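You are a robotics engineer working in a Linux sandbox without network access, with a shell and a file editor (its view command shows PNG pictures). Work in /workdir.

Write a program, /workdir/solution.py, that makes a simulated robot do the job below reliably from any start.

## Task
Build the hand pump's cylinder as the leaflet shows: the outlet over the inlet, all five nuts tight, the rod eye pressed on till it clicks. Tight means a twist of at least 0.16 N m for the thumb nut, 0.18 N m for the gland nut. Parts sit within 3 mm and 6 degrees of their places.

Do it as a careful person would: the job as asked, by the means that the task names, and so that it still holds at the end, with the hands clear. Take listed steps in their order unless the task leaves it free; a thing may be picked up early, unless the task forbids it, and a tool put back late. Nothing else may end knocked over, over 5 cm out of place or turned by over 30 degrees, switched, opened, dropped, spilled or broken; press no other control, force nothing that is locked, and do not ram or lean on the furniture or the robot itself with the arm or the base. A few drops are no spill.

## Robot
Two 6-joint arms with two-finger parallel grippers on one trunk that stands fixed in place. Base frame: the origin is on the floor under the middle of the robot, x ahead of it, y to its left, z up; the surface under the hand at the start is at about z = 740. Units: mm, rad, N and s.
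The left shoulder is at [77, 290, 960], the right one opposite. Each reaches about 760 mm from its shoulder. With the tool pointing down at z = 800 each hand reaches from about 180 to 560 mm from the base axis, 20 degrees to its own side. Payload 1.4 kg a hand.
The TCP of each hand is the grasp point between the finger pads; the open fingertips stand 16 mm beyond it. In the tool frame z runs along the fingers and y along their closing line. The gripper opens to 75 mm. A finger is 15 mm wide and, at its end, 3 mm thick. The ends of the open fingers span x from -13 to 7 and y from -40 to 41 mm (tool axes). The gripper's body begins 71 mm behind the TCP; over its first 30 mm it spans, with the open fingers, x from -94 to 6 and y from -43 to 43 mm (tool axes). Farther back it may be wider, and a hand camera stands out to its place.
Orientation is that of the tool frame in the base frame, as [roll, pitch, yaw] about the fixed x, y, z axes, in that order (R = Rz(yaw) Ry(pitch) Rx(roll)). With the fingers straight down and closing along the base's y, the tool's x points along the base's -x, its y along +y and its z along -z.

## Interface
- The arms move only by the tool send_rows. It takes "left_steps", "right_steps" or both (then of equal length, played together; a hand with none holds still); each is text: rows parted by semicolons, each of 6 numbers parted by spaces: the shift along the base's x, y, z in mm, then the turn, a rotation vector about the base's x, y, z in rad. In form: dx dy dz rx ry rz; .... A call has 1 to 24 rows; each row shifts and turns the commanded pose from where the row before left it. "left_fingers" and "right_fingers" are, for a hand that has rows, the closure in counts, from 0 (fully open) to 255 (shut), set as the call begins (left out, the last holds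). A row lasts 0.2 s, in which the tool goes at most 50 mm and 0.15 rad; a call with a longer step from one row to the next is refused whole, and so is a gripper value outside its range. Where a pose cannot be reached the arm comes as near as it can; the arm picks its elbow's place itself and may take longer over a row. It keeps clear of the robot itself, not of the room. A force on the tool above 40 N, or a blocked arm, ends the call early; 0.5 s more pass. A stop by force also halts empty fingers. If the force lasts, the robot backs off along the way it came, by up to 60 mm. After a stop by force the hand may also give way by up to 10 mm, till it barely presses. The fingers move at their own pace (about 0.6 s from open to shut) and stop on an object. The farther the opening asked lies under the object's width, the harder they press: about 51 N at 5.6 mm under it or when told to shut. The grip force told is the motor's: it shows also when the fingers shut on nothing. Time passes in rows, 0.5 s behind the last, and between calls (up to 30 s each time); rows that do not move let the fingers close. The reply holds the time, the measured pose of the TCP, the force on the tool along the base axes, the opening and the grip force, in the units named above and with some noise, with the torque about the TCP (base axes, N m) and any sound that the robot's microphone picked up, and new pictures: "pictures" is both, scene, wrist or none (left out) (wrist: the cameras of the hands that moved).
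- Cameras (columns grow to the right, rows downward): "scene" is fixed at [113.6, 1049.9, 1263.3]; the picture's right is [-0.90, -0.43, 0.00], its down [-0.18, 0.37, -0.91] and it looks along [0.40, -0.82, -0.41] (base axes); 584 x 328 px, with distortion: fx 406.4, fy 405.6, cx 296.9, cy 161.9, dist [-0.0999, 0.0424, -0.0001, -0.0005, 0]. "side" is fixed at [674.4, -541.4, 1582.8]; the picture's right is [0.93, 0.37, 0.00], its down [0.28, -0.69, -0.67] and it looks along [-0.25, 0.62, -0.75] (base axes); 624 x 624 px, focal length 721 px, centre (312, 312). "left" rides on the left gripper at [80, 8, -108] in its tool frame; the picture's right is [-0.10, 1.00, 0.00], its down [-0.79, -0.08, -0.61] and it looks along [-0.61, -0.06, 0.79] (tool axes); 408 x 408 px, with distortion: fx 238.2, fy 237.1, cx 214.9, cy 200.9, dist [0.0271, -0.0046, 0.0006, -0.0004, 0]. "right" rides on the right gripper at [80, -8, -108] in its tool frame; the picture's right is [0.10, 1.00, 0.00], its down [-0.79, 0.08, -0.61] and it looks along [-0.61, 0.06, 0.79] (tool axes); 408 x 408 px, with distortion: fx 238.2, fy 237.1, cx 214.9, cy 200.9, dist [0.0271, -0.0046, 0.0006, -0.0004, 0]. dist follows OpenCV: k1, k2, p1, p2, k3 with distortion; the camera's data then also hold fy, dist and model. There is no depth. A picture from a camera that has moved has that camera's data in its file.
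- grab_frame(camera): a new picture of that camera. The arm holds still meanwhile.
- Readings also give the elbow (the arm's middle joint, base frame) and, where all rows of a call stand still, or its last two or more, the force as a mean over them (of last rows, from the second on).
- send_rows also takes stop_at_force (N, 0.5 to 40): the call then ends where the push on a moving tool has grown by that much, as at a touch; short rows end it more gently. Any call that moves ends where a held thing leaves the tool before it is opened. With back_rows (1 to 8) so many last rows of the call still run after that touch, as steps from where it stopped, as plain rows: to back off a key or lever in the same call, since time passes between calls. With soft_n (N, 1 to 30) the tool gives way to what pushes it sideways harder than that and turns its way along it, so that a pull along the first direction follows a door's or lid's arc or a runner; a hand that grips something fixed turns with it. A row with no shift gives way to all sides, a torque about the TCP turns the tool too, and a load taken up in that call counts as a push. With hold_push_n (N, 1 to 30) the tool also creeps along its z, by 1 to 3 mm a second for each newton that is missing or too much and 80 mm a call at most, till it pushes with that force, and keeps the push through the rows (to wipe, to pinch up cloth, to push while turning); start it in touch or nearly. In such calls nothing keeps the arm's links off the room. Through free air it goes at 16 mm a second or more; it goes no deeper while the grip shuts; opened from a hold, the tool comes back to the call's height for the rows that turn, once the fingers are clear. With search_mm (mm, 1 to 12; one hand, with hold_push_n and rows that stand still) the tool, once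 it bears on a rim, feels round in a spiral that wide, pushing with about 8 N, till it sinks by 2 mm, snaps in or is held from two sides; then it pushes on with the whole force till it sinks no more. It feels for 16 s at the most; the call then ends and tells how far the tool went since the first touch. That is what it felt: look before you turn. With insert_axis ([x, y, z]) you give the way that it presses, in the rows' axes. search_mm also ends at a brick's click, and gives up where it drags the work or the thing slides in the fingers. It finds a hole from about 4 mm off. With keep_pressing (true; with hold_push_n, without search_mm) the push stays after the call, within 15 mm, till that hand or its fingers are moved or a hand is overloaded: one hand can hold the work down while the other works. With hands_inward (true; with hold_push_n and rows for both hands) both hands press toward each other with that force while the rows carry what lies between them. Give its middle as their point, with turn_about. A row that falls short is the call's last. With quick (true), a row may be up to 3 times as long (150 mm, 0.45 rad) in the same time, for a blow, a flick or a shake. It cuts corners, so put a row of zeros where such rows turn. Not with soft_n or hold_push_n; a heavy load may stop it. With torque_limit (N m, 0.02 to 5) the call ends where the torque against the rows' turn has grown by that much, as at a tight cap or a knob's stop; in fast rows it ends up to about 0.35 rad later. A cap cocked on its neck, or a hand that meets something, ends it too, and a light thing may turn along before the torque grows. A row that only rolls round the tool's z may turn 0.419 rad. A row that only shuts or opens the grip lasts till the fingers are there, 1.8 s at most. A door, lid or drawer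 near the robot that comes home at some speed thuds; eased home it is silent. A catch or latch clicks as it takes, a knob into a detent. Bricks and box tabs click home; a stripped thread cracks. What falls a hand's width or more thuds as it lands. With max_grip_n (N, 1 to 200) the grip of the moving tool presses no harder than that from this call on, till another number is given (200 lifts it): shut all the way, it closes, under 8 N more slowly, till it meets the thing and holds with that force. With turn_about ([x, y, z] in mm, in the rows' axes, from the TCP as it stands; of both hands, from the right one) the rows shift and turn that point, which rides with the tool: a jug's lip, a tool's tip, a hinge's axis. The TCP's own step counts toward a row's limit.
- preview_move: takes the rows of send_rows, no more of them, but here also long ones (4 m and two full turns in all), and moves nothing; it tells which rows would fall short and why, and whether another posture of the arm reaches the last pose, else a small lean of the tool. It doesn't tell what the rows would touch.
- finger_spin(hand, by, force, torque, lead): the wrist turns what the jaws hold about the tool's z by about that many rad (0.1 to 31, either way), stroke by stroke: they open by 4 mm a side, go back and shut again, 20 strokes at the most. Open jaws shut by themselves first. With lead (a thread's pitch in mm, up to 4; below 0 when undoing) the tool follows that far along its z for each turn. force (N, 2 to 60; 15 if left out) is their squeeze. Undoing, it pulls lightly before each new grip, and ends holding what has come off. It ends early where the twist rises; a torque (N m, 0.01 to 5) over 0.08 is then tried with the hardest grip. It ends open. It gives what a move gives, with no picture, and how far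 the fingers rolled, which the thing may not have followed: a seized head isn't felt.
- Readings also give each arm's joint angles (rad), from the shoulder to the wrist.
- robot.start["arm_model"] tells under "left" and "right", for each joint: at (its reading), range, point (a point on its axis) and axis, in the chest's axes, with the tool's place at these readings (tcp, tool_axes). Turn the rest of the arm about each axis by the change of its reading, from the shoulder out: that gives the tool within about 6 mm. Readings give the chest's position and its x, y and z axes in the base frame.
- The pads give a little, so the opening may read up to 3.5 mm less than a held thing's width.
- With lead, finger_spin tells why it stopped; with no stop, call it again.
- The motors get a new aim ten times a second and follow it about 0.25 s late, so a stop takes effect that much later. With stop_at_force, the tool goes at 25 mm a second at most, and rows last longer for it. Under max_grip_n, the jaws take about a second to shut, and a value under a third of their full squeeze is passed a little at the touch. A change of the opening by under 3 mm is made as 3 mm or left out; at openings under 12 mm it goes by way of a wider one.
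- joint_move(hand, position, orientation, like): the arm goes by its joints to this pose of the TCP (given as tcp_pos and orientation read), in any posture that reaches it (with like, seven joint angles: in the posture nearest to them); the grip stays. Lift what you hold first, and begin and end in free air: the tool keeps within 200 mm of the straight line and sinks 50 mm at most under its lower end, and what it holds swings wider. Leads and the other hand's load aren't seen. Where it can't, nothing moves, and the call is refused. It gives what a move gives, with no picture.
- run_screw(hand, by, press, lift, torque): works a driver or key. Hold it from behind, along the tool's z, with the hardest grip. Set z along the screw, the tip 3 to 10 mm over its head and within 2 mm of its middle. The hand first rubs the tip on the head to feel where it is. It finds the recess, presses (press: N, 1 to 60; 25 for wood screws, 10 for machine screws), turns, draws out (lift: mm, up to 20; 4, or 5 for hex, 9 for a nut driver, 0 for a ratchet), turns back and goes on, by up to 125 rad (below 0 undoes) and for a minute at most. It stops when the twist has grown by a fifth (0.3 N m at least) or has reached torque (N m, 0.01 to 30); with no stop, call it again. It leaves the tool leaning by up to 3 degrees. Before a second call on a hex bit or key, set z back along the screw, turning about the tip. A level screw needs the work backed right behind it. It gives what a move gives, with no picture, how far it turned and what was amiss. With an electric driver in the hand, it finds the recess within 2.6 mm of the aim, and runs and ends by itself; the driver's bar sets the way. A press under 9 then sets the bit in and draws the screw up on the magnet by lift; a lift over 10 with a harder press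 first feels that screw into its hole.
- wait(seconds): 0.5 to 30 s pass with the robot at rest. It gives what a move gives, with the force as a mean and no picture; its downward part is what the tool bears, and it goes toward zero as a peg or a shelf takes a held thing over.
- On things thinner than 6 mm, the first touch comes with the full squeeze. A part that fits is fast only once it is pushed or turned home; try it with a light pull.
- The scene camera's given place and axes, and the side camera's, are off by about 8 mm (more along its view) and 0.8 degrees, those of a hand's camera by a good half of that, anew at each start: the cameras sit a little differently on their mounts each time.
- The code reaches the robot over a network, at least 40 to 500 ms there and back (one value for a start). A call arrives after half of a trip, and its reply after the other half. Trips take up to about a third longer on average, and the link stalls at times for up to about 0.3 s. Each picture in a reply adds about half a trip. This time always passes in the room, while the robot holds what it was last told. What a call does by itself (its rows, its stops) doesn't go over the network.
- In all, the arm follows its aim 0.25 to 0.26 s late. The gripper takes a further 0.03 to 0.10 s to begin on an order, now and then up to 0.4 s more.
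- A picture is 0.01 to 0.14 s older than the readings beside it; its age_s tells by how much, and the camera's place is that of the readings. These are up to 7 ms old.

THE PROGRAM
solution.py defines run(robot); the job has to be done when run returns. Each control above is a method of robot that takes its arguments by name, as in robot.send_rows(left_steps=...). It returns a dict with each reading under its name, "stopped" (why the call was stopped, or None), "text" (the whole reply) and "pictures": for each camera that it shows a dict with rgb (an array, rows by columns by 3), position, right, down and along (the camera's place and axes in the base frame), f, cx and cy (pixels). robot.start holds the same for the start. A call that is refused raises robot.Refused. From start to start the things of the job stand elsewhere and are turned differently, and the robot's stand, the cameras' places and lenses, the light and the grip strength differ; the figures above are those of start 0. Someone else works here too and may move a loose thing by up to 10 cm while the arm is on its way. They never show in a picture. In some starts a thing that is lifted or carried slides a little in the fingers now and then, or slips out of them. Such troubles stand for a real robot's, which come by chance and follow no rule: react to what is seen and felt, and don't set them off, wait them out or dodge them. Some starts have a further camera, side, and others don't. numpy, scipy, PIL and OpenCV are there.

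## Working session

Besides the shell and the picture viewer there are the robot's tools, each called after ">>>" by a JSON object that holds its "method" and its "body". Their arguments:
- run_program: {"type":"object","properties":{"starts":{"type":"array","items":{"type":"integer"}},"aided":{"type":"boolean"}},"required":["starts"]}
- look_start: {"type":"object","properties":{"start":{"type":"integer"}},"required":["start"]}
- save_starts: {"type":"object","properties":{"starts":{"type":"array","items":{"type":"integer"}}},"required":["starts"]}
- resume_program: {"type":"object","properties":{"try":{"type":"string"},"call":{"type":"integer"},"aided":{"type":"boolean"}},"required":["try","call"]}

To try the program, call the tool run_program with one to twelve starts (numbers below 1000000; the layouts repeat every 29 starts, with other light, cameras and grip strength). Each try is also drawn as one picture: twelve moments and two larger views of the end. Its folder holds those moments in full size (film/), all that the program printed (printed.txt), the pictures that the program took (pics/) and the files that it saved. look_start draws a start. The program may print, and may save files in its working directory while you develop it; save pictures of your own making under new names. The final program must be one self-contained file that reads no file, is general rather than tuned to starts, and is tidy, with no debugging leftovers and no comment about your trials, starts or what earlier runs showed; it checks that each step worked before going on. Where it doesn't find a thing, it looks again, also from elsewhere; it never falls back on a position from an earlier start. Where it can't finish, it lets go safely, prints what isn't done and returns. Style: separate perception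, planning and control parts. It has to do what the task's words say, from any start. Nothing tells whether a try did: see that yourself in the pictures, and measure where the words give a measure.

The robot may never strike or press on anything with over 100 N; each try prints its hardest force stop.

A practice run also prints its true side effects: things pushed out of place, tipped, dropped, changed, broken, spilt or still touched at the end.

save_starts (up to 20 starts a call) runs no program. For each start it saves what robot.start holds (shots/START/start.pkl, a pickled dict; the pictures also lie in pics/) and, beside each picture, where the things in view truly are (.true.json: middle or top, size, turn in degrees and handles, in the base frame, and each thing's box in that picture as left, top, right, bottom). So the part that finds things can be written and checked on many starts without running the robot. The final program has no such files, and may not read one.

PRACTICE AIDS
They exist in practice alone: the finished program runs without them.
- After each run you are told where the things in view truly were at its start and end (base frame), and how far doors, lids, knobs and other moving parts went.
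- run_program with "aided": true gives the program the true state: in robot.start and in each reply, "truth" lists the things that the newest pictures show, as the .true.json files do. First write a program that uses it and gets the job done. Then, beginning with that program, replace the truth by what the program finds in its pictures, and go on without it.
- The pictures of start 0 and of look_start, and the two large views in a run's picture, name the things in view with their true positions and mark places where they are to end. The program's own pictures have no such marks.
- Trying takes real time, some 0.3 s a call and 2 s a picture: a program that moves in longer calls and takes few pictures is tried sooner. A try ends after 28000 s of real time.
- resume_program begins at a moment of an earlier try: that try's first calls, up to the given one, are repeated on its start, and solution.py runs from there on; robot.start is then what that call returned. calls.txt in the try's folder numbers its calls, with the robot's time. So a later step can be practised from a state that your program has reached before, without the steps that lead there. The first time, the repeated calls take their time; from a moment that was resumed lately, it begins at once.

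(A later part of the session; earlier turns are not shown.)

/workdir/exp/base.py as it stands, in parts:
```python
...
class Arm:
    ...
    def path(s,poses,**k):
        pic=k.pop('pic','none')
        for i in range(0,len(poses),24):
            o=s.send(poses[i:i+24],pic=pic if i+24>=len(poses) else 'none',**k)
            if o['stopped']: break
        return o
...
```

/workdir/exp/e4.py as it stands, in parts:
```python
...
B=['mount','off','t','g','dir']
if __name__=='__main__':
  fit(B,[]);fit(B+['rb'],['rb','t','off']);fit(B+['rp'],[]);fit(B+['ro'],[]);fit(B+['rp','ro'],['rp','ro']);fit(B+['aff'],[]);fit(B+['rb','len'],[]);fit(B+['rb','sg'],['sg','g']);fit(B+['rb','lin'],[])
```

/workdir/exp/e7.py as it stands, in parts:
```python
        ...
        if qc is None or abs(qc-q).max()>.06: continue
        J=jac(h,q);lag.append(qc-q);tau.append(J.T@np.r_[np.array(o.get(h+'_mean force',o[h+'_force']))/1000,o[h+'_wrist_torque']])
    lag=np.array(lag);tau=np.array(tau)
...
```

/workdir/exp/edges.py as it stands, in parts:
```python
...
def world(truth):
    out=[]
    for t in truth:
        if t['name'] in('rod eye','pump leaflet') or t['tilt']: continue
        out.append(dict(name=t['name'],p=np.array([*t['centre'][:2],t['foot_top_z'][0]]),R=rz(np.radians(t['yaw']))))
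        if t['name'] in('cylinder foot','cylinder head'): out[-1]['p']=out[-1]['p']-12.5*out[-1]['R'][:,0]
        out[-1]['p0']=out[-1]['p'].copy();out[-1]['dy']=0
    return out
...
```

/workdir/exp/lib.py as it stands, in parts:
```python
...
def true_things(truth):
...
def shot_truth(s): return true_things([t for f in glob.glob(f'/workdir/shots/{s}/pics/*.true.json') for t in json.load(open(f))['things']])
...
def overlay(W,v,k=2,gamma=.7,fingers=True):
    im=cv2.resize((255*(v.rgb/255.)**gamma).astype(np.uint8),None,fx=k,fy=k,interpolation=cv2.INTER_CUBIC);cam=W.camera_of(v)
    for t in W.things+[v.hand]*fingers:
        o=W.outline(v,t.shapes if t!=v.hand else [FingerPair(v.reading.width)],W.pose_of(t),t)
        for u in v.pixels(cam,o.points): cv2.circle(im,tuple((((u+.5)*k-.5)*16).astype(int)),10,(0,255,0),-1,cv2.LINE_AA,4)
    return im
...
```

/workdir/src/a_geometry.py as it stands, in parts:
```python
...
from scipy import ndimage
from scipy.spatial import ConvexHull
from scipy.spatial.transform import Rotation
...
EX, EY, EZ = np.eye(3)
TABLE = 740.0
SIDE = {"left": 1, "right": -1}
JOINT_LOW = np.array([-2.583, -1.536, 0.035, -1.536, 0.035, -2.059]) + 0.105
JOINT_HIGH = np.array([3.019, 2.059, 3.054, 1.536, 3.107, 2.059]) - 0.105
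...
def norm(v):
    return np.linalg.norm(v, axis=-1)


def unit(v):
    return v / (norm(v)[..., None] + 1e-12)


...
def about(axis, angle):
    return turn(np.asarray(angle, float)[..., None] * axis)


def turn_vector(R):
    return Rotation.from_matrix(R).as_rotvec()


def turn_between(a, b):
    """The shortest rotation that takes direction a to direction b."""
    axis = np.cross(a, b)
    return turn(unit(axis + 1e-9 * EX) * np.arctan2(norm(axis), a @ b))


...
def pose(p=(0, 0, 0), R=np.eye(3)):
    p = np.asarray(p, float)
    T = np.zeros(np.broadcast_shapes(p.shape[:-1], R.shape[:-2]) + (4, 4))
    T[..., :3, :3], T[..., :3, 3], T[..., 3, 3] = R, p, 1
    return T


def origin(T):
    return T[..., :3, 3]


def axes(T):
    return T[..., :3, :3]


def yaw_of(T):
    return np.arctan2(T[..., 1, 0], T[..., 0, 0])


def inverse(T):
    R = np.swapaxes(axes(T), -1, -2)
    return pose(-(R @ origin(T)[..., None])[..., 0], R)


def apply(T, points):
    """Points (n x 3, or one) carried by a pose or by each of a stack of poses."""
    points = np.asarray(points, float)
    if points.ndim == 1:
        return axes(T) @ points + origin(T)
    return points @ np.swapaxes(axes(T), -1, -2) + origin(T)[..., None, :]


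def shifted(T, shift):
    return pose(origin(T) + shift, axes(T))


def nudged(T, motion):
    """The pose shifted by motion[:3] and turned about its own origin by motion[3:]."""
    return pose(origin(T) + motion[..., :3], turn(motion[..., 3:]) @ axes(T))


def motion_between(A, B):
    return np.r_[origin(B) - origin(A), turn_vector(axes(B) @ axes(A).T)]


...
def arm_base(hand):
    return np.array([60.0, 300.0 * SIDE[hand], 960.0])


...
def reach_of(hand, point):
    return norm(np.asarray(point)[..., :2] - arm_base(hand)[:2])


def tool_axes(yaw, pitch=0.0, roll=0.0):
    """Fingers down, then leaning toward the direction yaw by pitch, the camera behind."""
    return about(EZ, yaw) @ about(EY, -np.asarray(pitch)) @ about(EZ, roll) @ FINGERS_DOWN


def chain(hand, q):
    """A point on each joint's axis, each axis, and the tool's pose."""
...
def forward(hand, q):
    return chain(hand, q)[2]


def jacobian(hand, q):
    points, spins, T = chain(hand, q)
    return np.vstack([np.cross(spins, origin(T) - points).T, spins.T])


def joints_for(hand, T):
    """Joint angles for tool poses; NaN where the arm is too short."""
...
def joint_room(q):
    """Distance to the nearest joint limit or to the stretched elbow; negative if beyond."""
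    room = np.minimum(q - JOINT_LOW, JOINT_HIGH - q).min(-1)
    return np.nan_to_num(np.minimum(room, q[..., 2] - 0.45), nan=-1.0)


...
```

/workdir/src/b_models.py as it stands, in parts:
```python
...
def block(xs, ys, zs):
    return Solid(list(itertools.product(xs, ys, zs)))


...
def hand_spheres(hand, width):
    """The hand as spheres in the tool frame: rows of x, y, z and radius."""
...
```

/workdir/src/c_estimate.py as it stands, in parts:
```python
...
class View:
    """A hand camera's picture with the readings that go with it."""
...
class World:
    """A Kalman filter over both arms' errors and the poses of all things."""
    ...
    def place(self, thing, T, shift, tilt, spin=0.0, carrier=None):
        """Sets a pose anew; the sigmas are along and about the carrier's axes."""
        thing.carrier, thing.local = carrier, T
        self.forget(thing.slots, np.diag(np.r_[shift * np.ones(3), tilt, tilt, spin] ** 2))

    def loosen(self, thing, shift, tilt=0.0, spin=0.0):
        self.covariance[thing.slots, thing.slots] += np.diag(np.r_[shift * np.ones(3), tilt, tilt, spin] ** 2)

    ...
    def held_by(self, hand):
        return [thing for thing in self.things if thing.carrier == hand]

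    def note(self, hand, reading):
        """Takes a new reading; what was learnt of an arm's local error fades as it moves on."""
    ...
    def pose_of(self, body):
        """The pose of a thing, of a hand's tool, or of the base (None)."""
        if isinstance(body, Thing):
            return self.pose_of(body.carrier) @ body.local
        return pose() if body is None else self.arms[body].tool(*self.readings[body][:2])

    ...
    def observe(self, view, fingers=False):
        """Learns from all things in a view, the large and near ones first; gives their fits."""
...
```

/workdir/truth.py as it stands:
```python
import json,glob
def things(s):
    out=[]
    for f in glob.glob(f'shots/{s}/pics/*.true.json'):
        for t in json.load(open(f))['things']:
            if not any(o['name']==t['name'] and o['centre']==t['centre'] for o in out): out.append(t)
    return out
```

```bash
cd /workdir && cat > src/e_plan.py <<'EOF'

# ======================================================================================
# Planning: clearance, paths and grasps
# ======================================================================================

# How a part is taken: the point between the pads (y > 0: by its wall), its width there, how far
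# the fingertips go past that point, the squeeze, and the angles between its axis and the fingers.
Grip = namedtuple("Grip", "point width depth squeeze angles")
UP_TO_50 = (0, 10, 20, 30, 38, 44, 50)
GRIPS = {
    "ball": Grip((0, 0, 9.3), 19, 4.5, 25, UP_TO_50),
    "barrel seal": Grip((0, 25.7, 2), 5.4, 3.0, 15, UP_TO_50),
    "barrel": Grip((0, 0, 108), 54, 7, 25, (20, 30, 40, 50, 60, 70, 80)),
    "piston": Grip((0, 0, 135), 10, 10, 50, (10, 20, 30, 40, 50, 60, 70)),
    "disc": Grip((0, 0, 2), 38, 3.0, 12, UP_TO_50),
    "head": Grip((0, 0, 28.5), 20, 8, 60, UP_TO_50),
    "thumb nut": Grip((0, 0, 9.5), 22, 5.5, 35, UP_TO_50),
    "gland seal": Grip((0, 0, 2.5), 20, 2.5, 12, UP_TO_50),
    "gland nut": Grip((0, 0, 10), 29, 6.5, 35, UP_TO_50),
    "buffer": Grip((0, 0, 5.5), 24, 3.5, 18, UP_TO_50),
    "eye": Grip((0, 0, 9), 18, 6, 50, UP_TO_50),
}
AZIMUTHS = np.radians(np.arange(-180, 180, 10.0))
TRUNK = block((-200, 125), (-380, 380), (0, 965))
JOINT_MARGIN = 0.035  # kept from the limits, for the commands that lead the joints
TRAVEL_MARGIN = 12.0

Grasp = namedtuple("Grasp", "hand tool hold opening cost")  # hold: the part's pose in the tool frame


class NoWay(Exception):
    """A step cannot be planned or did not work."""


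def link_spheres(hand, q):
    """Spheres along the arm's links, for each row of joint angles."""
    points = chain(hand, q)[0]
    t = np.linspace(0, 1, 6)[:, None]
    centres = np.concatenate([points[..., a, None, :] * (1 - t) + points[..., a + 1, None, :] * t
                              for a in (2, 3)], -2)
    return centres, np.full(centres.shape[-2], 45.0)


class Planner:
    """Works on the world's model alone; it moves nothing."""

    def __init__(self, world):
        self.world, self.random = world, np.random.default_rng(1)
        self.fixtures = []  # solids in the base frame, such as the leaflet
        self.table = None  # the outline of the table's top

    def joints(self, hand, T):
        return self.world.arms[hand].joints(T)

    def obstacle_distance(self, points, skip):
        distance = np.min([points[:, 2] - TABLE] + [solid.distance(points) for solid in self.fixtures], 0)
        for thing in self.world.things:
            if thing not in skip:
                T = self.world.pose_of(thing)
                extent = apply(T, thing.surface)
                near = ((points > extent.min(0) - 45) & (points < extent.max(0) + 45)).all(1).nonzero()[0]
                local = apply(inverse(T), points[near])
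                distance[near] = np.min([distance[near]] + [s.distance(local) for s in thing.shapes], 0)
        return distance

    def robot_distance(self, hand, centres, radii):
        """The least distance of spheres from the trunk and from the other arm, less a safety gap."""
        other = next(name for name in SIDE if name != hand)
        parts = link_spheres(other, self.world.readings[other].joints)[0]
        palm = apply(self.world.pose_of(other), [[0, 0, -10], [-44, 0, -70], [40, 0, -115], [-44, 0, -140]])
        gaps = norm(centres[..., None, :] - np.vstack([parts, palm])).min(-1) - 85
        trunk = TRUNK.distance(centres.reshape(-1, 3)).reshape(gaps.shape)
        return (np.minimum(gaps, trunk) - radii).min(-1)

    def clearance(self, hand, q, width, skip=(), carried=None):
        """For each row of joint angles, how far hand, arm and carried points stay from all else.

        The fingertips may come close to what lies under them.
        """
        q = np.atleast_2d(q)
        spheres, tools = hand_spheres(hand, width), self.world.arms[hand].tool(q)
        skip = list(skip) + self.world.held_by(hand)
        if carried is not None:
            spheres = np.vstack([spheres, np.c_[carried, np.zeros(len(carried))]])
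        links, link_radii = link_spheres(hand, q)
        centres = np.concatenate([apply(tools, spheres[:, :3]), links], 1)
        radii = np.r_[spheres[:, 3], link_radii]
        gaps = self.obstacle_distance(centres.reshape(-1, 3), skip).reshape(len(q), -1) - radii
        tips = np.flatnonzero(spheres[:, 2] > 5)
        raised = self.obstacle_distance(centres[:, tips].reshape(-1, 3) + 6 * EZ, skip).reshape(len(q), -1)
        gaps[:, tips] = np.where(gaps[:, tips] > 0.2, raised, gaps[:, tips] - 0.2)
        coarse = np.r_[0, np.flatnonzero(radii > 15)]
        return np.minimum(gaps.min(1), self.robot_distance(hand, centres[:, coarse], radii[coarse]))

    def carried(self, hand):
        held = self.world.held_by(hand)
        return apply(held[0].local, held[0].surface) if held else None

    def route(self, hand, start, goal, width):
        """Joint angles to pass through from start to goal, clear of everything."""
        carried = self.carried(hand)
        ends = np.minimum(self.clearance(hand, [start, goal], width, carried=carried) - 1, TRAVEL_MARGIN)

        def sweep(a, b):
            return abs(b - a) @ [500, 450, 400, 250, 220, 70]

        def is_clear(a, b):
            q = a + np.linspace(0, 1, 2 + int(sweep(a, b) / 18))[:, None] * (b - a)
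            needed = np.minimum(np.minimum(ends[0] + 0.05 * sweep(start, q), ends[1] + 0.05 * sweep(goal, q)),
                                TRAVEL_MARGIN)
            return (self.clearance(hand, q, width, carried=carried) >= needed).all()

        nodes, known = np.array([start, goal]), {}
        for scatter in (0.0, 0.12, 0.25, 0.4, 0.6):
            if scatter:
                t = self.random.choice([0, 0, 0.3, 0.5, 0.7, 1, 1], (60, 1))
                new = start + t * (goal - start) + scatter * self.random.normal([0, -0.8, 0, 0, 0, 0], 0.7, (60, 6))
                new = new[joint_room(new) > JOINT_MARGIN]
                nodes = np.vstack([nodes, new[self.clearance(hand, new, width, carried=carried) > 20][:20]])
            lengths = sweep(nodes[:, None], nodes[None]) + 40
            for _ in range(60):
                for (i, j), clear in known.items():
                    lengths[i, j] = lengths[j, i] = lengths[i, j] if clear else np.inf
                before = shortest_path(lengths, indices=1, return_predecessors=True)[1]
                if before[0] < 0:
                    break
                order = [0]
                while order[-1] != 1:
                    order.append(before[order[-1]])
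                for leg in zip(order, order[1:]):
                    if leg not in known:
                        known[leg] = is_clear(*nodes[list(leg)])
                    if not known[leg]:
                        break
                else:
                    return nodes[order]
        raise NoWay(f"no clear path for the {hand} arm")

    def column_cost(self, hand, tools, rise, width, skip=(), least=1.5):
        """The cost of coming straight down to each tool pose from so far above; infinite if it cannot."""
        q = self.joints(hand, shifted(tools[:, None], np.array([0, 0.15, 0.45, 1])[:, None] * rise * EZ))
        room, cost = joint_room(q).min(1), np.full(len(tools), np.inf)
        able = np.flatnonzero(room > JOINT_MARGIN)
        if len(able):
            gap = self.clearance(hand, q[able].reshape(-1, 6), width, skip).reshape(len(able), -1).min(1)
            awkward = 0.5 * abs(q[able, 0, 4] - np.pi / 2) + 0.15 * abs(q[able, 0, 5])
            price = 3 * np.exp(-room[able] / 0.06) + 6 * np.exp(-np.maximum(gap, 0) / 3.5) + awkward
            cost[able] = np.where(gap > least, price, np.inf)
        return cost

    def floor_under(self, point):
        """The height of the table or of the board at a point."""
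        local = apply(inverse(self.world.pose_of(self.world.the("board"))), point)
        return TABLE + BOARD_TOP * (abs(local[..., :2]) < [115, 95]).all(-1)

    def grasps(self, hand, thing, angles, T=None, skip=()):
        """The ways to take a thing (as it lies, or at T) with the fingers at these angles to its axis."""
        grip, T = GRIPS[thing.kind], self.world.pose_of(thing) if T is None else T
        level = np.arctan2(T[2, 1], T[2, 0]) if T[2, 2] < 0.99 else 0.0
        azimuth, angle = (a.ravel() for a in np.meshgrid(AZIMUTHS + level, np.radians(angles)))
        R = axes(T) @ tool_axes(azimuth, angle)
        points = apply(T, about(EZ, azimuth) @ np.array(grip.point, float))
        usable = (R[:, 2, 2] < -0.1) & (abs(R[:, 2, 1]) < 0.2)
        R, points = R[usable], points[usable]
        along = -0.5 - np.clip(R[:, 2, 0] / 0.5, -1, 1) * (4 if grip.depth < 4 else 1.5)
        corner = np.minimum(*((x - along) * R[:, 2, 0] for x in FINGER[0, 1:3])) - 3 * abs(R[:, 2, 1])
        depth = np.minimum(grip.depth, (points[:, 2] + corner - self.floor_under(points) - 0.8) / -R[:, 2, 2])
        tools = pose(points, R) @ pose(np.c_[-along, 0 * along, depth - 16])
        found = []
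        for spare, price in ((14, 0.0), (7, 0.7)):
            opening = min(grip.width + spare, 75)
            cost = self.column_cost(hand, tools, 35, opening, [thing, *skip]) + price + 0.6 * (1 + R[:, 2, 2])
            found += [Grasp(hand, tools[i], inverse(tools[i]) @ T, opening, cost[i])
                      for i in np.flatnonzero(np.isfinite(cost) & (depth > 0))]
        return sorted(found, key=lambda grasp: grasp.cost)

    def placings(self, kind, hold, goal):
        """The tool poses that put a held part at the goal, or as good as there."""
        if kind == "ball":
            centre = apply(hold, SHAPES[kind][0].centre)
            R = tool_axes(AZIMUTHS[:, None], np.radians([-10, 0, 15, 30])).reshape(-1, 3, 3)
            return pose(apply(goal, SHAPES[kind][0].centre), R) @ pose(-centre)
        spins = np.zeros(1) if kind == "head" and goal[2, 3] > TABLE + 20 else AZIMUTHS
        return pose(origin(goal), about(EZ, spins) @ axes(goal)) @ inverse(hold)

EOF
sed -i 's/^from scipy.spatial import ConvexHull/from scipy.sparse.csgraph import shortest_path\nfrom scipy.spatial import ConvexHull/' src/a_geometry.py
cat > src/f_control.py <<'EOF'

# ======================================================================================
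# Control: moving a soft arm whose joints stick
# ======================================================================================

STIFFNESS = np.array([80.0, 80.0, 80.0, 40.0, 10.0, 10.0])  # N m per rad between command and reading
SHAKE = np.array([0.009, 0.026, 0.024, 0.018, 0.018, 0.017])  # just enough to free each joint


def read_pose(reply, hand):
    return pose(reply[hand + "_tcp_pos"], Rotation.from_euler("xyz", reply[hand + "_orientation"]).as_matrix())


def row_lengths(hand, q, speed, spin):
    """How many rows each step of a joint path takes at so many mm and rad a row."""
    T = forward(hand, q)
    turns = turn_vector(axes(T[1:]) @ np.swapaxes(axes(T[:-1]), -1, -2))
    return np.maximum(norm(np.diff(origin(T), axis=0)) / speed, norm(turns) / spin)


def paced(hand, corners, speed, spin=0.125):
    """One set of joint angles a row along a path, easing out at its end."""
    q = np.vstack([np.linspace(a, b, 6, endpoint=False) for a, b in zip(corners, corners[1:])] + [corners[-1]])
    done = np.r_[0, np.cumsum(np.maximum(row_lengths(hand, q, speed, spin), norm(np.diff(q, axis=0)) / 0.2) + 1e-9)]
    left, step = [0.0], min(1.0, 2.5 / speed)
    while left[-1] + step < done[-1]:
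        left.append(left[-1] + step)
        step = min(1.0, 2.5 * step)
    return np.stack([np.interp(done[-1] - np.array(left[::-1]), done, joint) for joint in q.T], -1)


class Arm:
    """Drives one arm. Each command leads the wanted joint angles by the friction learnt so far."""

    def __init__(self, robot, world, hand):
        self.robot, self.world, self.hand, self.model = robot, world, hand, world.arms[hand]
        self.lead = np.array([[-6, -22, -18, -13, -13, -13], [6, 17, 15, 13, 13, 13]]) / 1000
        self.way, self.aim, self.view = np.ones(6), read_pose(robot.start, hand), None
        self.take(robot.start)

    def take(self, reply):
        measured = read_pose(reply, self.hand)
        if "commanded pose is now the measured" in reply.get("text", ""):
            self.aim = measured
        q = joints_for(self.hand, measured)
        self.lag = np.nan_to_num(joints_for(self.hand, self.aim) - q)
        self.reply, self.width = reply, reply[self.hand + "_grip_width"]
        reading = Reading(q, np.tanh(self.lag / 0.005), self.width)
        self.world.note(self.hand, reading)
        if self.hand in (reply.get("pictures") or {}):
            self.view = View(self.hand, reply["pictures"][self.hand], reading)

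    def tool(self):
        return self.world.pose_of(self.hand)

    def joints(self):
        reading = self.world.readings[self.hand]
        return reading.joints + self.model.values[self.model.BACKLASH] * reading.slack

    def send(self, commands, opening=None, look=False, **options):
        """Sends joint commands, one a row; gives why the robot stopped, if it did."""
        commands = np.clip(commands, JOINT_LOW, JOINT_HIGH)
        commands[:, 2] = np.maximum(commands[:, 2], 0.3)
        chained = np.vstack([np.nan_to_num(joints_for(self.hand, self.aim)), commands])
        counts = np.ceil(row_lengths(self.hand, chained, 47, 0.143) + 1e-9).astype(int)
        poses = forward(self.hand, np.vstack([np.linspace(a, b, n + 1)[1:]
                                              for a, b, n in zip(chained, commands, counts)]))
        if opening is not None:
            options[self.hand + "_fingers"] = int(np.clip(round(255 * (1 - opening / 75)), 0, 255))
        for first in range(0, len(poses), 24):
            rows, aim = [], self.aim
            for T in poses[first:first + 24]:
                step = motion_between(aim, T)  # the robot keeps 0.1 mm and 0.01 degree of each step
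                step = np.r_[step[:3].round(1), np.radians(np.degrees(step[3:]).round(2))]
                rows.append(" ".join(f"{value:.7f}" for value in step))
                aim = nudged(aim, step)
            pictures = "wrist" if look and first + 24 >= len(poses) else "none"
            reply = self.robot.send_rows(**{self.hand + "_steps": ";".join(rows)}, pictures=pictures, **options)
            self.aim = aim
            self.take(reply)
            if reply["stopped"]:
                return reply["stopped"]
        return None

    def led(self, path):
        """The commands for a joint path, and how far each joint has run since it last reversed."""
        way, furthest, run, commands = self.way, self.joints(), np.zeros(6), []
        for q in path:
            ahead = (q - furthest) * way
            reverses = ahead < -0.002
            run = np.where(reverses, -ahead, run + np.maximum(ahead, 0))
            way, furthest = np.where(reverses, -way, way), np.where(reverses | (ahead > 0), q, furthest)
            lead = np.where(way > 0, self.lead[1], self.lead[0])
            commands.append(q + lead - self.model.values[self.model.BACKLASH] * way)
        self.way = way
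        return np.array(commands), run

    def drive(self, path, free=True, look=False, **options):
        """Runs along a joint path. Where the way is free, the joints' lag teaches the friction."""
        commands, run = self.led(path)
        stopped = self.send(np.vstack([commands] + [commands[-1:]] * look), look=look, **options)
        if free and not stopped:
            side, joint = (self.way > 0).astype(int), np.arange(6)
            surprise = np.clip(self.lag - self.lead[side, joint], -0.012, 0.012)
            self.lead[side, joint] += 0.4 * surprise * (run > 0.012)
        return stopped

    def straight(self, T, start=None):
        """The joint angles along the straight line to a pose."""
        start = self.tool() if start is None else start
        motion = motion_between(start, T)
        steps = np.linspace(0, 1, 2 + int(norm(motion[:3]) / 8 + norm(motion[3:]) / 0.08))
        q = self.model.joints(nudged(start, steps[:, None] * motion))
        if np.isnan(q).any() or joint_room(q[-1]) < -0.03:
            raise NoWay(f"a straight move of the {self.hand} arm leaves its reach")
        return q

    def line(self, T, speed=12.0, **options):
        return self.drive(paced(self.hand, self.straight(T), speed), **options)

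    def rise(self, height, speed=12.0, **options):
        return self.line(shifted(self.tool(), height * EZ), speed, **options)

    def poise(self, T, onward, **options):
        """Comes to a pose with each joint already running the way that the move onward needs."""
        q = self.model.joints(T)
        ahead = self.model.joints(onward) - q
        way = np.where(abs(ahead) > 0.006, np.sign(ahead), [1, 1, -1, 1, 1, 1])
        run_up = way * [0.013, 0.016, 0.016, 0.02, 0.024, 0.02]
        return self.drive(q - np.array([1, 1, 0.6, 0.25, 0])[:, None] * run_up, **options)

    def set_grip(self, opening, squeeze=None, look=False):
        options = {} if squeeze is None else {"max_grip_n": squeeze}
        self.send(joints_for(self.hand, self.aim)[None], opening, look, **options)

    def look(self):
        """A picture from where the hand is, learnt from; gives the fits."""
        self.send(joints_for(self.hand, self.aim)[None], look=True)
        return self.world.observe(self.view)

    def press(self, poses, force, shake=0.0, **options):
        """Commands poses, one a row, with a force added, and shakes the joints so that they yield."""
        q = self.model.joints(np.asarray(poses))
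        push = jacobian(self.hand, q[-1])[:3].T @ force / 1000 / STIFFNESS
        swing = (-1.0) ** np.arange(len(q))[:, None] * np.minimum(1, np.arange(len(q))[::-1] / 3)[:, None]
        self.way = np.where(push != 0, np.sign(push), self.way)
        return self.send(q + push + self.lead.mean(0) + shake * swing * SHAKE * [1, 1, -1, 1, 1, 1], **options)

EOF
cat > exp/dev.py <<'EOF'
from lib import *
import lib
class Spy:
    """counts calls, logs replies, reports unusual text"""
    def __init__(s,robot): s.r=robot;s.start=robot.start;s.n=0;s.Refused=robot.Refused;s.truth=[];s.clock=0
    def __getattr__(s,name):
        f=getattr(s.r,name)
        def call(**k):
            o=f(**k);s.n+=1;s.clock=o.get('clock',s.clock)
            if o.get('truth'): s.truth=true_things(o['truth'])
            extra=[l for l in o['text'].split('\n') if l and not l.startswith(('left_','right_','chest','clock','stops so','left joints allow','right joints allow','truth'))]
            if extra: print(f'[{s.n}]',' | '.join(extra)[:330])
            return o
        return call
def save(job,name):
    spy=job.robot;job.robot=None
    for a in job.arms.values(): a.robot=None;a.reply={k:v for k,v in a.reply.items() if k!='pictures'}
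    pickle.dump((spy.n,job),open(f'ck_{name}.pkl','wb'));job.robot=spy
    for a in job.arms.values(): a.robot=spy
    print(f'== checkpoint {name} call {spy.n} t={spy.clock}')
def load(robot,path):
    n,job=pickle.load(open(path,'rb'));job.robot=Spy(robot);job.robot.n=n
    for a in job.arms.values(): a.robot=job.robot
    return job
def tell(job,*kinds):
    T=job.robot.truth
    for k,P,t in T:
        if k in kinds: print('   true',k,t['centre'],'z',t['foot_top_z'],'tilt',t['tilt'],'yaw',t['yaw'])
def snap(job,hand,name): Image.fromarray(overlay(job.world,job.arms[hand].view)).save(f'o_{name}.png')
EOF
```

```text
(no output)
```

```bash
cd /workdir && python - <<'EOF'
import sys; sys.path.insert(0,'exp')
from lib import *
import truth
for s in range(29):
    L=shot_truth(s);D={k:T for k,T,t in L};F=D['foot'];B=D['board']
    lf=[t for t in truth.things(s) if 'leaflet' in t['name']]
    rel=lambda p:apply(inverse(B),p)[:2].round()
    print(s,origin(F)[:2].round(),int(reach_of('left',origin(F))),int(reach_of('right',origin(F))),'rel foot',rel(origin(F)),'leaf',(rel(lf[0]['centre']).tolist(),round(lf[0]['yaw']-np.degrees(yaw_of(B)))) if lf else '',[rel(origin(D[k])).tolist() for k in('barrel seal','disc','gland seal') if k in D],len(L))
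EOF
```

```text
0 [494. 133.] 464 613 rel foot [-245.   22.] leaf  [[-70.0, 59.0], [15.0, 60.0], [-85.0, -1.0]] 16
1 [527.  19.] 544 565 rel foot [-246.   20.] leaf  [[-70.0, 58.0], [15.0, 60.0], [-85.0, -2.0]] 16
2 [498. 258.] 439 709 rel foot [-244.   21.] leaf  [[-69.0, 57.0], [16.0, 60.0], [-85.0, -2.0]] 16
3 [511.  16.] 532 550 rel foot [-217.   89.] leaf  [[-70.0, 58.0], [14.0, 59.0], [-85.0, -2.0]] 16
4 [468. 222.] 415 662 rel foot [-245.   19.] leaf  [[-70.0, 57.0], [15.0, 59.0], [-85.0, -3.0]] 16
5 [504. -75.] 580 497 rel foot [-244.   21.] leaf  [[-69.0, 59.0], [16.0, 60.0], [-85.0, -1.0]] 16
6 [508. 131.] 479 622 rel foot [-263.   69.] leaf  [[-70.0, 57.0], [15.0, 60.0], [-85.0, -2.0]] 16
7 [501.  49.] 507 562 rel foot [-246.   18.] leaf  [[-71.0, 58.0], [14.0, 60.0], [-85.0, -2.0]] 16
8 [471. 169.] 431 623 rel foot [-284.    7.] leaf  [[-70.0, 59.0], [15.0, 61.0], [-85.0, -2.0]] 16
9 [466. 258.] 408 690 rel foot [-263.   70.] leaf  [[-70.0, 58.0], [15.0, 60.0], [-85.0, -2.0]] 16
10 [ 474. -113.] 584 454 rel foot [-245.   22.] leaf  [[-69.0, 59.0], [16.0, 60.0], [-85.0, -2.0]] 16
11 [421.  86.] 420 528 rel foot [-245.   21.] leaf  [[-69.0, 59.0], [16.0, 60.0], [-85.0, -1.0]] 16
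12 [474. 160.] 436 618 rel foot [-245.   22.] leaf  [[-70.0, 59.0], [15.0, 60.0], [-86.0, -1.0]] 16
13 [503. 202.] 453 669 rel foot [-215.   18.] leaf  [[-71.0, 58.0], [14.0, 61.0], [-85.0, -2.0]] 16
14 [506.  75.] 498 582 rel foot [-234.    3.] leaf  [[-70.0, 58.0], [15.0, 60.0], [-85.0, -2.0]] 16
15 [548.  41.] 552 595 rel foot [-239.   -2.] leaf  [[-70.0, 58.0], [15.0, 61.0], [-84.0, -2.0]] 16
16 [522. 115.] 497 620 rel foot [-239.  134.] leaf  [[-71.0, 58.0], [14.0, 60.0], [-85.0, -3.0]] 16
17 [ 485. -107.] 588 467 rel foot [-225.   90.] leaf  [[-70.0, 58.0], [15.0, 60.0], [-85.0, -2.0]] 16
18 [525.  75.] 517 597 rel foot [-234.   10.] leaf  [[-69.0, 57.0], [15.0, 60.0], [-85.0, -3.0]] 16
19 [492.  35.] 506 546 rel foot [-245.   21.] leaf  [[-70.0, 59.0], [15.0, 60.0], [-85.0, -2.0]] 16
20 [525.  81.] 513 601 rel foot [-259.   26.] leaf  [[-69.0, 58.0], [16.0, 60.0], [-85.0, -1.0]] 16
21 [401.  81.] 405 511 rel foot [-282.   68.] leaf  [[-70.0, 58.0], [16.0, 60.0], [-85.0, -3.0]] 16
22 [ 508. -103.] 602 489 rel foot [-228.   15.] leaf  [[-70.0, 58.0], [15.0, 60.0], [-85.0, -2.0]] 16
23 [479. 152.] 444 616 rel foot [-257.   54.] leaf  [[-70.0, 57.0], [15.0, 59.0], [-85.0, -2.0]] 16
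24 [555.   6.] 575 582 rel foot [-245.   19.] leaf  [[-70.0, 58.0], [15.0, 60.0], [-85.0, -2.0]] 16
25 [535.  46.] 538 587 rel foot [-245.   20.] leaf  [[-70.0, 59.0], [15.0, 60.0], [-86.0, -2.0]] 16
26 [375. 240.] 320 625 rel foot [-269.   28.] leaf  [[-70.0, 58.0], [14.0, 60.0], [-85.0, -3.0]] 16
27 [498.  27.] 515 546 rel foot [-250.   12.] leaf  [[-69.0, 58.0], [16.0, 60.0], [-85.0, -1.0]] 16
28 [466. 194.] 419 639 rel foot [-245.   20.] leaf  [[-70.0, 58.0], [15.0, 60.0], [-85.0, -1.0]] 16
```

```bash
cd /workdir && cat > src/g_task.py <<'EOF'

# ======================================================================================
# The task
# ======================================================================================

HOVER = 32.0


class Hands:
    """Taking, carrying and letting go, with either arm."""

    def __init__(self, robot):
        self.robot, self.world = robot, World(MOUNTS)
        self.planner = Planner(self.world)
        self.arms = {hand: Arm(robot, self.world, hand) for hand in SIDE}

    def travel_to(self, hand, q, **options):
        arm = self.arms[hand]
        corners = self.planner.route(hand, arm.joints(), q, max(arm.width, options.get("opening") or 0))
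        stopped = arm.drive(paced(hand, corners, 38.0), **options)
        if stopped:
            raise NoWay(f"the {hand} arm was stopped on its way: {stopped}")

    def travel(self, hand, T, **options):
        self.travel_to(hand, self.planner.joints(hand, T), **options)

    def park(self, hand):
        point = arm_base(hand) + about(EZ, 0.35 * SIDE[hand]) @ [200, 0, 10]
        self.travel(hand, pose(point, tool_axes(0.35 * SIDE[hand])))

    def descend(self, arm, goal, start, tolerance, speed=6.0):
        """Comes down to goal() from so far above, and again from nearby until it is there."""
        for attempt in range(3):
            arm.poise(shifted(goal(), start * EZ), goal())
            arm.line(goal(), speed)
            miss = origin(arm.tool()) - origin(goal())
            if norm(miss[:2]) < tolerance and miss[2] < tolerance:
                break
            arm.rise(start)
        return miss

    def take(self, thing, grasp):
        arm, world, grip = self.arms[grasp.hand], self.world, GRIPS[thing.kind]

        def goal():
            return world.pose_of(thing) @ inverse(grasp.hold)

        world.loosen(thing, [1.5, 1.5, 0])
        self.travel(grasp.hand, shifted(goal(), HOVER * EZ), opening=grasp.opening, look=True)
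        fit = world.observe(arm.view, fingers=True)[thing]
        print("  hover", thing.kind, fit and (fit.quality.round(2), fit.surprise.round(1)))
        miss = self.descend(arm, goal, 22, 1.6)
        hold = inverse(arm.tool()) @ world.pose_of(thing)
        arm.set_grip(0, grip.squeeze)
        print("  miss", miss, "width", arm.width)
        axis = unit(hold[:3, 2] * [1, 0, 1])
        hold = pose(origin(hold), turn_between(hold[:3, 2], axis) @ axes(hold))
        hold[1, 3] = grasp.hold[1, 3]
        world.place(thing, hold, [0.7, 0.4, 0.6], 0.012, 0.012, carrier=grasp.hand)
        arm.rise(HOVER, 8.0, look=True)
        fit = world.observe(arm.view)[thing]
        print("  held", fit and (fit.quality.round(2), fit.surprise.round(1)), motion_between(hold, thing.local), arm.width)

    def choose(self, thing, goals, rise, hands=tuple(SIDE), angles=None):
        """The best grasp and the placing that goes with it, among goals with their prices."""
        best, grip = (np.inf, None, None), GRIPS[thing.kind]
        for hand in hands:
            seen = set()
            for grasp in self.planner.grasps(hand, thing, angles or grip.angles):
                key = (grasp.hold[:3, 2 if thing.kind != "head" else 0] * 20).round().tobytes(), round(grasp.hold[2, 2], 2)
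                if key in seen or grasp.cost > best[0]:
                    continue
                seen.add(key)
                for goal, price in goals:
                    tools = self.planner.placings(thing.kind, grasp.hold, goal)
                    cost = self.planner.column_cost(hand, tools, rise - goal[2, 3], grip.width + 5, [thing])
                    cost += grasp.cost + price
                    if cost.min() < best[0]:
                        best = cost.min(), grasp, tools[cost.argmin()] @ grasp.hold
        return best

EOF
cat >> exp/dev.py <<'EOF'
def boot(robot,cls=None):
    spy=Spy(robot);job=(cls or Hands)(spy);W=job.world;rng=np.random.default_rng(0)
    for k,T,t in true_things(robot.start['truth']):
        if t['tilt'] or k=='eye': continue
        W.add(k,T,[1.5,1.5,.3],.002,.02)
    for h in SIDE:
        a=job.arms[h];W.observe(a.view,True);s=SIDE[h]
        for hd,r,z,pitch,roll,lean in [(-.9,300,970,-.2,0,0),(-.5,330,985,.25,.9,0),(-.2,300,960,-.1,-1.2,.2),(.1,290,960,-.3,.3,-.3),(-.6,330,965,0,0,.4),(-.4,300,960,-.2,1.4,0)]:
            p=arm_base(h)*[1,1,0]+about(EZ,hd*s)@[r,0,z];q=job.planner.joints(h,pose(p,about(about(EZ,hd*s)@EX,lean*s)@tool_axes(hd*s,pitch,roll*s)))
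            q=np.clip(q,JOINT_LOW+.04,JOINT_HIGH-.04)
            if h=='left' and hd==-.9: job.park('right')
            job.travel_to(h,q,look=True);W.observe(a.view,True)
        job.park(h)
    return job
EOF
cat > exp/x1.py <<'EOF'
from dev import *
def drop(job,kind,z0,hands):
    W=job.world;th=W.the(kind);F=W.the('foot')
    c,g,goal=job.choose(th,[(W.pose_of(F)@pose([0,0,z]),.08*z) for z in range(z0,z0+45,6)],TABLE+180,hands)
    print(kind,c,g.hand,origin(goal),origin(g.hold));a=job.arms[g.hand]
    job.take(th,g);rel=inverse(W.pose_of(F))@goal;tool=lambda:W.pose_of(F)@rel@inverse(th.local)
    up=TABLE+180-goal[2,3]
    job.travel(g.hand,shifted(tool(),up*EZ),look=True);W.observe(a.view)
    a.poise(shifted(tool(),(up-5)*EZ),tool());a.line(shifted(tool(),15*EZ),10,look=True);W.observe(a.view);snap(job,g.hand,kind+'0')
    print(' miss',job.descend(a,tool,15,.8));a.look();tell(job,kind,'foot');print(' est',origin(W.pose_of(th)),origin(W.pose_of(F)))
    save(job,kind.replace(' ','_')+'_held')
    a.set_grip(GRIPS[kind].width+5);W.place(th,pose([0,0,30]),[1,1,15],.01,carrier=F);a.look();tell(job,kind,'foot')
    a.rise(up,look=True);snap(job,g.hand,kind+'1');tell(job,kind,'foot')
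def run(robot):
    job=boot(robot);save(job,'boot')
    for k,T,t in true_things(robot.start['truth']): print(k,origin(T),int(reach_of('left',origin(T))),int(reach_of('right',origin(T))),t['tilt'])
    drop(job,'ball',80,('left','right'));save(job,'ball')
EOF
cat > shim.sh <<'EOF'
#!/bin/sh
printf "import sys\nsys.path.insert(0,'/workdir/exp')\nfrom $1 import run\n" > /workdir/solution.py
EOF
chmod +x shim.sh; ./shim.sh x1; python - <<'EOF'
import sys; sys.path.insert(0,'exp')
from lib import *
for k,T,t in shot_truth(26): print(k,origin(T),int(reach_of('left',origin(T))),int(reach_of('right',origin(T))),t['tilt'])
EOF
```

```text
ball [371. -73. 752.] 485 385 0
barrel seal [415.  43. 760.] 438 493 0
barrel [407. 551. 740.] 428 919 0
piston [521. 286. 740.] 461 745 0
disc [422. -41. 760.] 497 445 0
head [362.82 412.07 740.  ] 322 773 0
gland seal [354.  55. 760.] 382 460 0
buffer [199.  60. 740.] 277 385 0
thumb nut [347. 126. 740.] 335 513 0
thumb nut [506. -69. 740.] 578 502 0
thumb nut [239. 246. 740.] 186 574 0
thumb nut [222. -40. 740.] 376 306 0
gland nut [539. 133. 740.] 507 645 0
eye [ 374. -151.  739.] 549 347 57
board [361. -30. 740.] 446 404 0
foot [375.  240.5 740. ] 320 625 0
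```

>>> {"method": "run_program", "body": {"starts": [26], "aided": true}}

```text
start 26: the program crashed; ended at 33 s after 9 calls; force stops 0; side effects: none; picture: runs/010_start26/film.png
truly, at the start (base frame, mm): valve ball middle [371.0, -73.0, 761.0], turned -136.0 degrees; barrel seal middle [415.0, 43.0, 762.0], turned 3.0 degrees; clear barrel middle [407.0, 551.0, 797.0], turned -161.0 degrees; pump piston middle [521.0, 286.0, 821.0], turned 180.0 degrees; valve disc middle [422.0, -41.0, 762.0], turned 3.0 degrees; cylinder head middle [351.0, 408.0, 757.0], turned -161.0 degrees; gland seal middle [354.0, 55.0, 762.0], turned 3.0 degrees; rubber buffer middle [199.0, 60.0, 745.0], turned 130.0 degrees; thumb nut middle [347.0, 126.0, 747.0], turned 96.0 degrees; thumb nut middle [506.0, -69.0, 747.0], turned 87.0 degrees; thumb nut middle [239.0, 246.0, 747.0], turned 70.0 degrees; thumb nut middle [222.0, -40.0, 747.0], turned -83.0 degrees; gland nut middle [539.0, 133.0, 748.0], turned 156.0 degrees; rod eye middle [374.0, -151.0, 756.0], turned -85.0 degrees; parts board middle [361.0, -30.0, 752.0], turned -87.0 degrees; cylinder foot middle [375.0, 228.0, 824.0], turned -90.0 degrees
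truly, at the end (base frame, mm): valve ball middle [371.0, -73.0, 761.0], turned -136.0 degrees; barrel seal middle [415.0, 43.0, 762.0], turned 3.0 degrees; clear barrel middle [407.0, 551.0, 797.0], turned -161.0 degrees; pump piston middle [521.0, 286.0, 821.0], turned 180.0 degrees; valve disc middle [422.0, -41.0, 762.0], turned 3.0 degrees; cylinder head middle [351.0, 408.0, 757.0], turned -161.0 degrees; gland seal middle [354.0, 55.0, 762.0], turned 3.0 degrees; rubber buffer middle [199.0, 60.0, 745.0], turned 130.0 degrees; thumb nut middle [347.0, 126.0, 747.0], turned 96.0 degrees; thumb nut middle [506.0, -69.0, 747.0], turned 87.0 degrees; thumb nut middle [239.0, 246.0, 747.0], turned 70.0 degrees; thumb nut middle [222.0, -40.0, 747.0], turned -83.0 degrees; gland nut middle [539.0, 133.0, 748.0], turned 156.0 degrees; rod eye middle [374.0, -151.0, 756.0], turned -85.0 degrees; cylinder foot middle [375.0, 228.0, 824.0], turned -90.0 degrees; parts board middle [361.0, -30.0, 752.0], turned -87.0 degrees
Traceback (most recent call last):
  File "/workdir/exp/x1.py", line 15, in run
    job=boot(robot);save(job,'boot')
  File "/workdir/exp/dev.py", line 41, in boot
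    job.travel_to(h,q,look=True);W.observe(a.view,True)
    ~~~~~~~~~~~~~^^^^^^^^^^^^^^^
  File "/workdir/src/g_task.py", line 20, in travel_to
    stopped = arm.drive(paced(hand, corners, 38.0), **options)
  File "/workdir/src/f_control.py", line 101, in drive
    stopped = self.send(np.vstack([commands] + [commands[-1:]] * look), look=look, **options)
  File "/workdir/src/f_control.py", line 78, in send
    reply = self.robot.send_rows(**{self.hand + "_steps": ";".join(rows)}, pictures=pictures, **options)
  File "/workdir/exp/dev.py", line 9, in call
    o=f(**k);s.n+=1;s.clock=o.get('clock',s.clock)
Refused: row 5 steps farther than a row can; nothing moved
```

```bash
cd /workdir && python - <<'EOF'
s=open('src/f_control.py').read()
a=s.index("        chained = np.vstack");b=s.index("        if opening is not None:")
s=s[:a]+'''        poses = [self.aim]
        for T in forward(self.hand, commands):
            step = motion_between(poses[-1], T)
            count = 1 + int(max(norm(step[:3]) / 49, norm(step[3:]) / 0.148))
            poses += list(nudged(poses[-1], np.arange(1, count + 1)[:, None] / count * step))
'''+s[b:]
s=s.replace("for first in range(0, len(poses), 24):","for first in range(1, len(poses), 24):")
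open('src/f_control.py','w').write(s)
EOF
cat > exp/mock.py <<'EOF'
"""kinematic stand-in for the robot; no pictures"""
from lib import *
import lib
class Refused(Exception): pass
class Mock:
    Refused=Refused
    def __init__(s,n):
        s.start=pickle.load(open(f'/workdir/shots/{n}/start.pkl','rb'));s.start['truth']=[t for k,T,t in shot_truth(n)]
        s.aim={h:read_pose(s.start,h) for h in SIDE};s.q={h:joints_for(h,s.aim[h]) for h in SIDE};s.w={h:75. for h in SIDE};s.t=0;s.pics=0;s.calls=0
        s.d=np.array([6,19,16,13,13,13])/1e3;s.held=lambda h:0
    def reply(s,hands=()):
        o=dict(stopped=None,text='',clock=round(s.t,1),pictures={h:s.start['pictures'][h] for h in hands});s.pics+=len(hands);s.calls+=1
        for h in SIDE:
            T=forward(h,s.q[h]);o[h+'_tcp_pos']=origin(T).round(1);o[h+'_orientation']=Rotation.from_matrix(axes(T)).as_euler('xyz').round(3);o[h+'_grip_width']=s.w[h]
            o[h+'_force']=np.zeros(3);o[h+'_wrist_torque']=np.zeros(3)
        return o
    def send_rows(s,pictures='none',**k):
        hs=[h for h in SIDE if h+'_steps' in k]
        for h in hs:
            rows=np.array([[float(v) for v in r.split()] for r in k[h+'_steps'].split(';')]);f=3 if k.get('quick') else 1
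            if len(rows)>24 or not np.isfinite(rows).all() or norm(rows[:,:3]).max()>50*f or norm(rows[:,3:]).max()>.15*f: raise Refused(str(rows))
            for r in rows:
                s.aim[h]=nudged(s.aim[h],r);c=joints_for(h,s.aim[h])
                if not np.isfinite(c).all(): print('OUT OF REACH');continue
                s.q[h]=np.clip(s.q[h],c-s.d,c+s.d)
            if h+'_fingers' in k: s.w[h]=max(75*(1-k[h+'_fingers']/255),s.held(h) if k[h+'_fingers']>250 else 0);s.t+=.8
        s.t+=.2*len(rows)+.8
        return s.reply(hs if pictures!='none' else ())
def blind():
    good=Fit(np.zeros(6),None,None,np.float64(.8),50,np.float64(1))
    World.observe=lambda self,view,fingers=False:{t:good for t in self.things}
    World.measure=lambda self,view,body,least=0:good
    View.__init__=lambda self,hand,picture,reading:self.__dict__.update(hand=hand,reading=reading)
    import dev;dev.snap=lambda *a:None;dev.save=lambda *a:None
if __name__=='__main__':
    import importlib;blind();m=Mock(int(sys.argv[2]));t=time.time();importlib.import_module(sys.argv[1]).run(m);print('robot time',m.t,'calls',m.calls,'pics',m.pics,'cpu',time.time()-t)
EOF
python exp/mock.py x1 26 2>&1 | tail -14
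```

```text
thumb nut [506. -69. 740.] 578 502 0
thumb nut [239. 246. 740.] 186 574 0
thumb nut [222. -40. 740.] 376 306 0
gland nut [539. 133. 740.] 507 645 0
eye [ 374. -151.  739.] 549 347 57
board [361. -30. 740.] 446 404 0
foot [375.  240.5 740. ] 320 625 0
ball 8.876070193049518 left [375.61 239.98 838.04] [ 1.64  0.   20.66]
  hover ball (np.float64(0.8), np.float64(1.0))
  miss [-0.34 -0.28  0.11] width 0.0
  held (np.float64(0.8), np.float64(1.0)) [0. 0. 0. 0. 0. 0.] 0.0
 miss [-0.05 -0.34 -0.02]
 est [375.56 239.65 838.02] [375.  240.5 740. ]
robot time 87.59999999999997 calls 29 pics 19 cpu 13.447514533996582
```

>>> {"method": "run_program", "body": {"starts": [26], "aided": true}}

```text
start 26: the program ran to its end; ended at 136 s after 39 calls; force stops 0; side effects: none; picture: runs/011_start26/film.png
truly, at the start (base frame, mm): valve ball middle [371.0, -73.0, 761.0], turned -136.0 degrees; barrel seal middle [415.0, 43.0, 762.0], turned 3.0 degrees; clear barrel middle [407.0, 551.0, 797.0], turned -161.0 degrees; pump piston middle [521.0, 286.0, 821.0], turned 180.0 degrees; valve disc middle [422.0, -41.0, 762.0], turned 3.0 degrees; cylinder head middle [351.0, 408.0, 757.0], turned -161.0 degrees; gland seal middle [354.0, 55.0, 762.0], turned 3.0 degrees; rubber buffer middle [199.0, 60.0, 745.0], turned 130.0 degrees; thumb nut middle [347.0, 126.0, 747.0], turned 96.0 degrees; thumb nut middle [506.0, -69.0, 747.0], turned 87.0 degrees; thumb nut middle [239.0, 246.0, 747.0], turned 70.0 degrees; thumb nut middle [222.0, -40.0, 747.0], turned -83.0 degrees; gland nut middle [539.0, 133.0, 748.0], turned 156.0 degrees; rod eye middle [374.0, -151.0, 756.0], turned -85.0 degrees; parts board middle [361.0, -30.0,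 752.0], turned -87.0 degrees; cylinder foot middle [375.0, 228.0, 824.0], turned -90.0 degrees
truly, at the end (base frame, mm): valve ball middle [374.0, 240.0, 772.0], turned -130.0 degrees; barrel seal middle [415.0, 43.0, 762.0], turned 3.0 degrees; clear barrel middle [407.0, 551.0, 797.0], turned -161.0 degrees; pump piston middle [521.0, 286.0, 821.0], turned 180.0 degrees; valve disc middle [422.0, -41.0, 762.0], turned 3.0 degrees; cylinder head middle [351.0, 408.0, 757.0], turned -161.0 degrees; gland seal middle [354.0, 55.0, 762.0], turned 3.0 degrees; rubber buffer middle [199.0, 60.0, 745.0], turned 130.0 degrees; thumb nut middle [347.0, 126.0, 747.0], turned 96.0 degrees; thumb nut middle [506.0, -69.0, 747.0], turned 87.0 degrees; thumb nut middle [239.0, 246.0, 747.0], turned 70.0 degrees; thumb nut middle [222.0, -40.0, 747.0], turned -83.0 degrees; gland nut middle [539.0, 133.0, 748.0], turned 156.0 degrees; rod eye middle [374.0, -151.0, 756.0], turned -85.0 degrees; cylinder foot middle [375.0, 228.0, 824.0], turned -90.0 degrees; parts board middle [361.0, -30.0, 752.0], turned -87.0 degrees
== checkpoint boot call 15 t=62.6
ball [371. -73. 752.] 485 385 0
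barrel seal [415.  43. 760.] 438 493 0
barrel [407. 551. 740.] 428 919 0
piston [521. 286. 740.] 461 745 0
disc [422. -41. 760.] 497 445 0
head [362.82 412.07 740.  ] 322 773 0
gland seal [354.  55. 760.] 382 460 0
buffer [199.  60. 740.] 277 385 0
thumb nut [347. 126. 740.] 335 513 0
thumb nut [506. -69. 740.] 578 502 0
thumb nut [239. 246. 740.] 186 574 0
thumb nut [222. -40. 740.] 376 306 0
gland nut [539. 133. 740.] 507 645 0
eye [ 374. -151.  739.] 549 347 57
board [361. -30. 740.] 446 404 0
foot [375.  240.5 740. ] 320 625 0
ball 8.85385911142193 left [375.27 240.16 838.38] [ 1.64  0.   20.66]
  hover ball (np.float64(0.83), np.float64(0.1))
  miss [-0.71  0.45  0.24] width 17.6
  held (np.float64(0.89), np.float64(1.8)) [ 0.56 -0.08  0.1  -0.   -0.    0.  ] 17.6
 miss [ 0.92 -0.62 -0.75]
   true ball [374.0, 240.0, 861.0] z [851.0, 872.0] tilt 4 yaw -130.0
   true foot [375.0, 228.0, 824.0] z [740.0, 908.0] tilt 0 yaw -90.0
 est [374.98 240.   852.62] [374.74 240.65 740.27]
== checkpoint ball_held call 36 t=130.4
[37] heard: thud
   true ball [374.0, 240.0, 772.0] z [762.0, 783.0] tilt 4 yaw -130.0
   true foot [375.0, 228.0, 824.0] z [740.0, 908.0] tilt 0 yaw -90.0
   true ball [374.0, 240.0, 772.0] z [762.0, 783.0] tilt 4 yaw -130.0
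   true foot [375.0, 228.0, 824.0] z [740.0, 908.0] tilt 0 yaw -90.0
== checkpoint ball call 39 t=136.0
```

```bash
cd /workdir && python - <<'EOF'
s=open('src/g_task.py').read()
s=s.replace("""            if norm(miss[:2]) < tolerance and miss[2] < tolerance:
                break
""","""            if max(norm(miss[:2]), miss[2]) < tolerance * (1 + attempt / 2) or attempt == 2:
                return miss
""").replace("""            arm.rise(start)
        return miss
""","""            arm.rise(start)
""")
open('src/g_task.py','w').write(s)
s=open('exp/x1.py').read()
s=s[:s.index('def run')]+'''def run(robot):
    job=load(robot,'/workdir/runs/011_start26/ck_ball.pkl')
    drop(job,'barrel seal',60,('left','right'));save(job,'seal')
'''
open('exp/x1.py','w').write(s)
EOF
```

```text
(no output)
```

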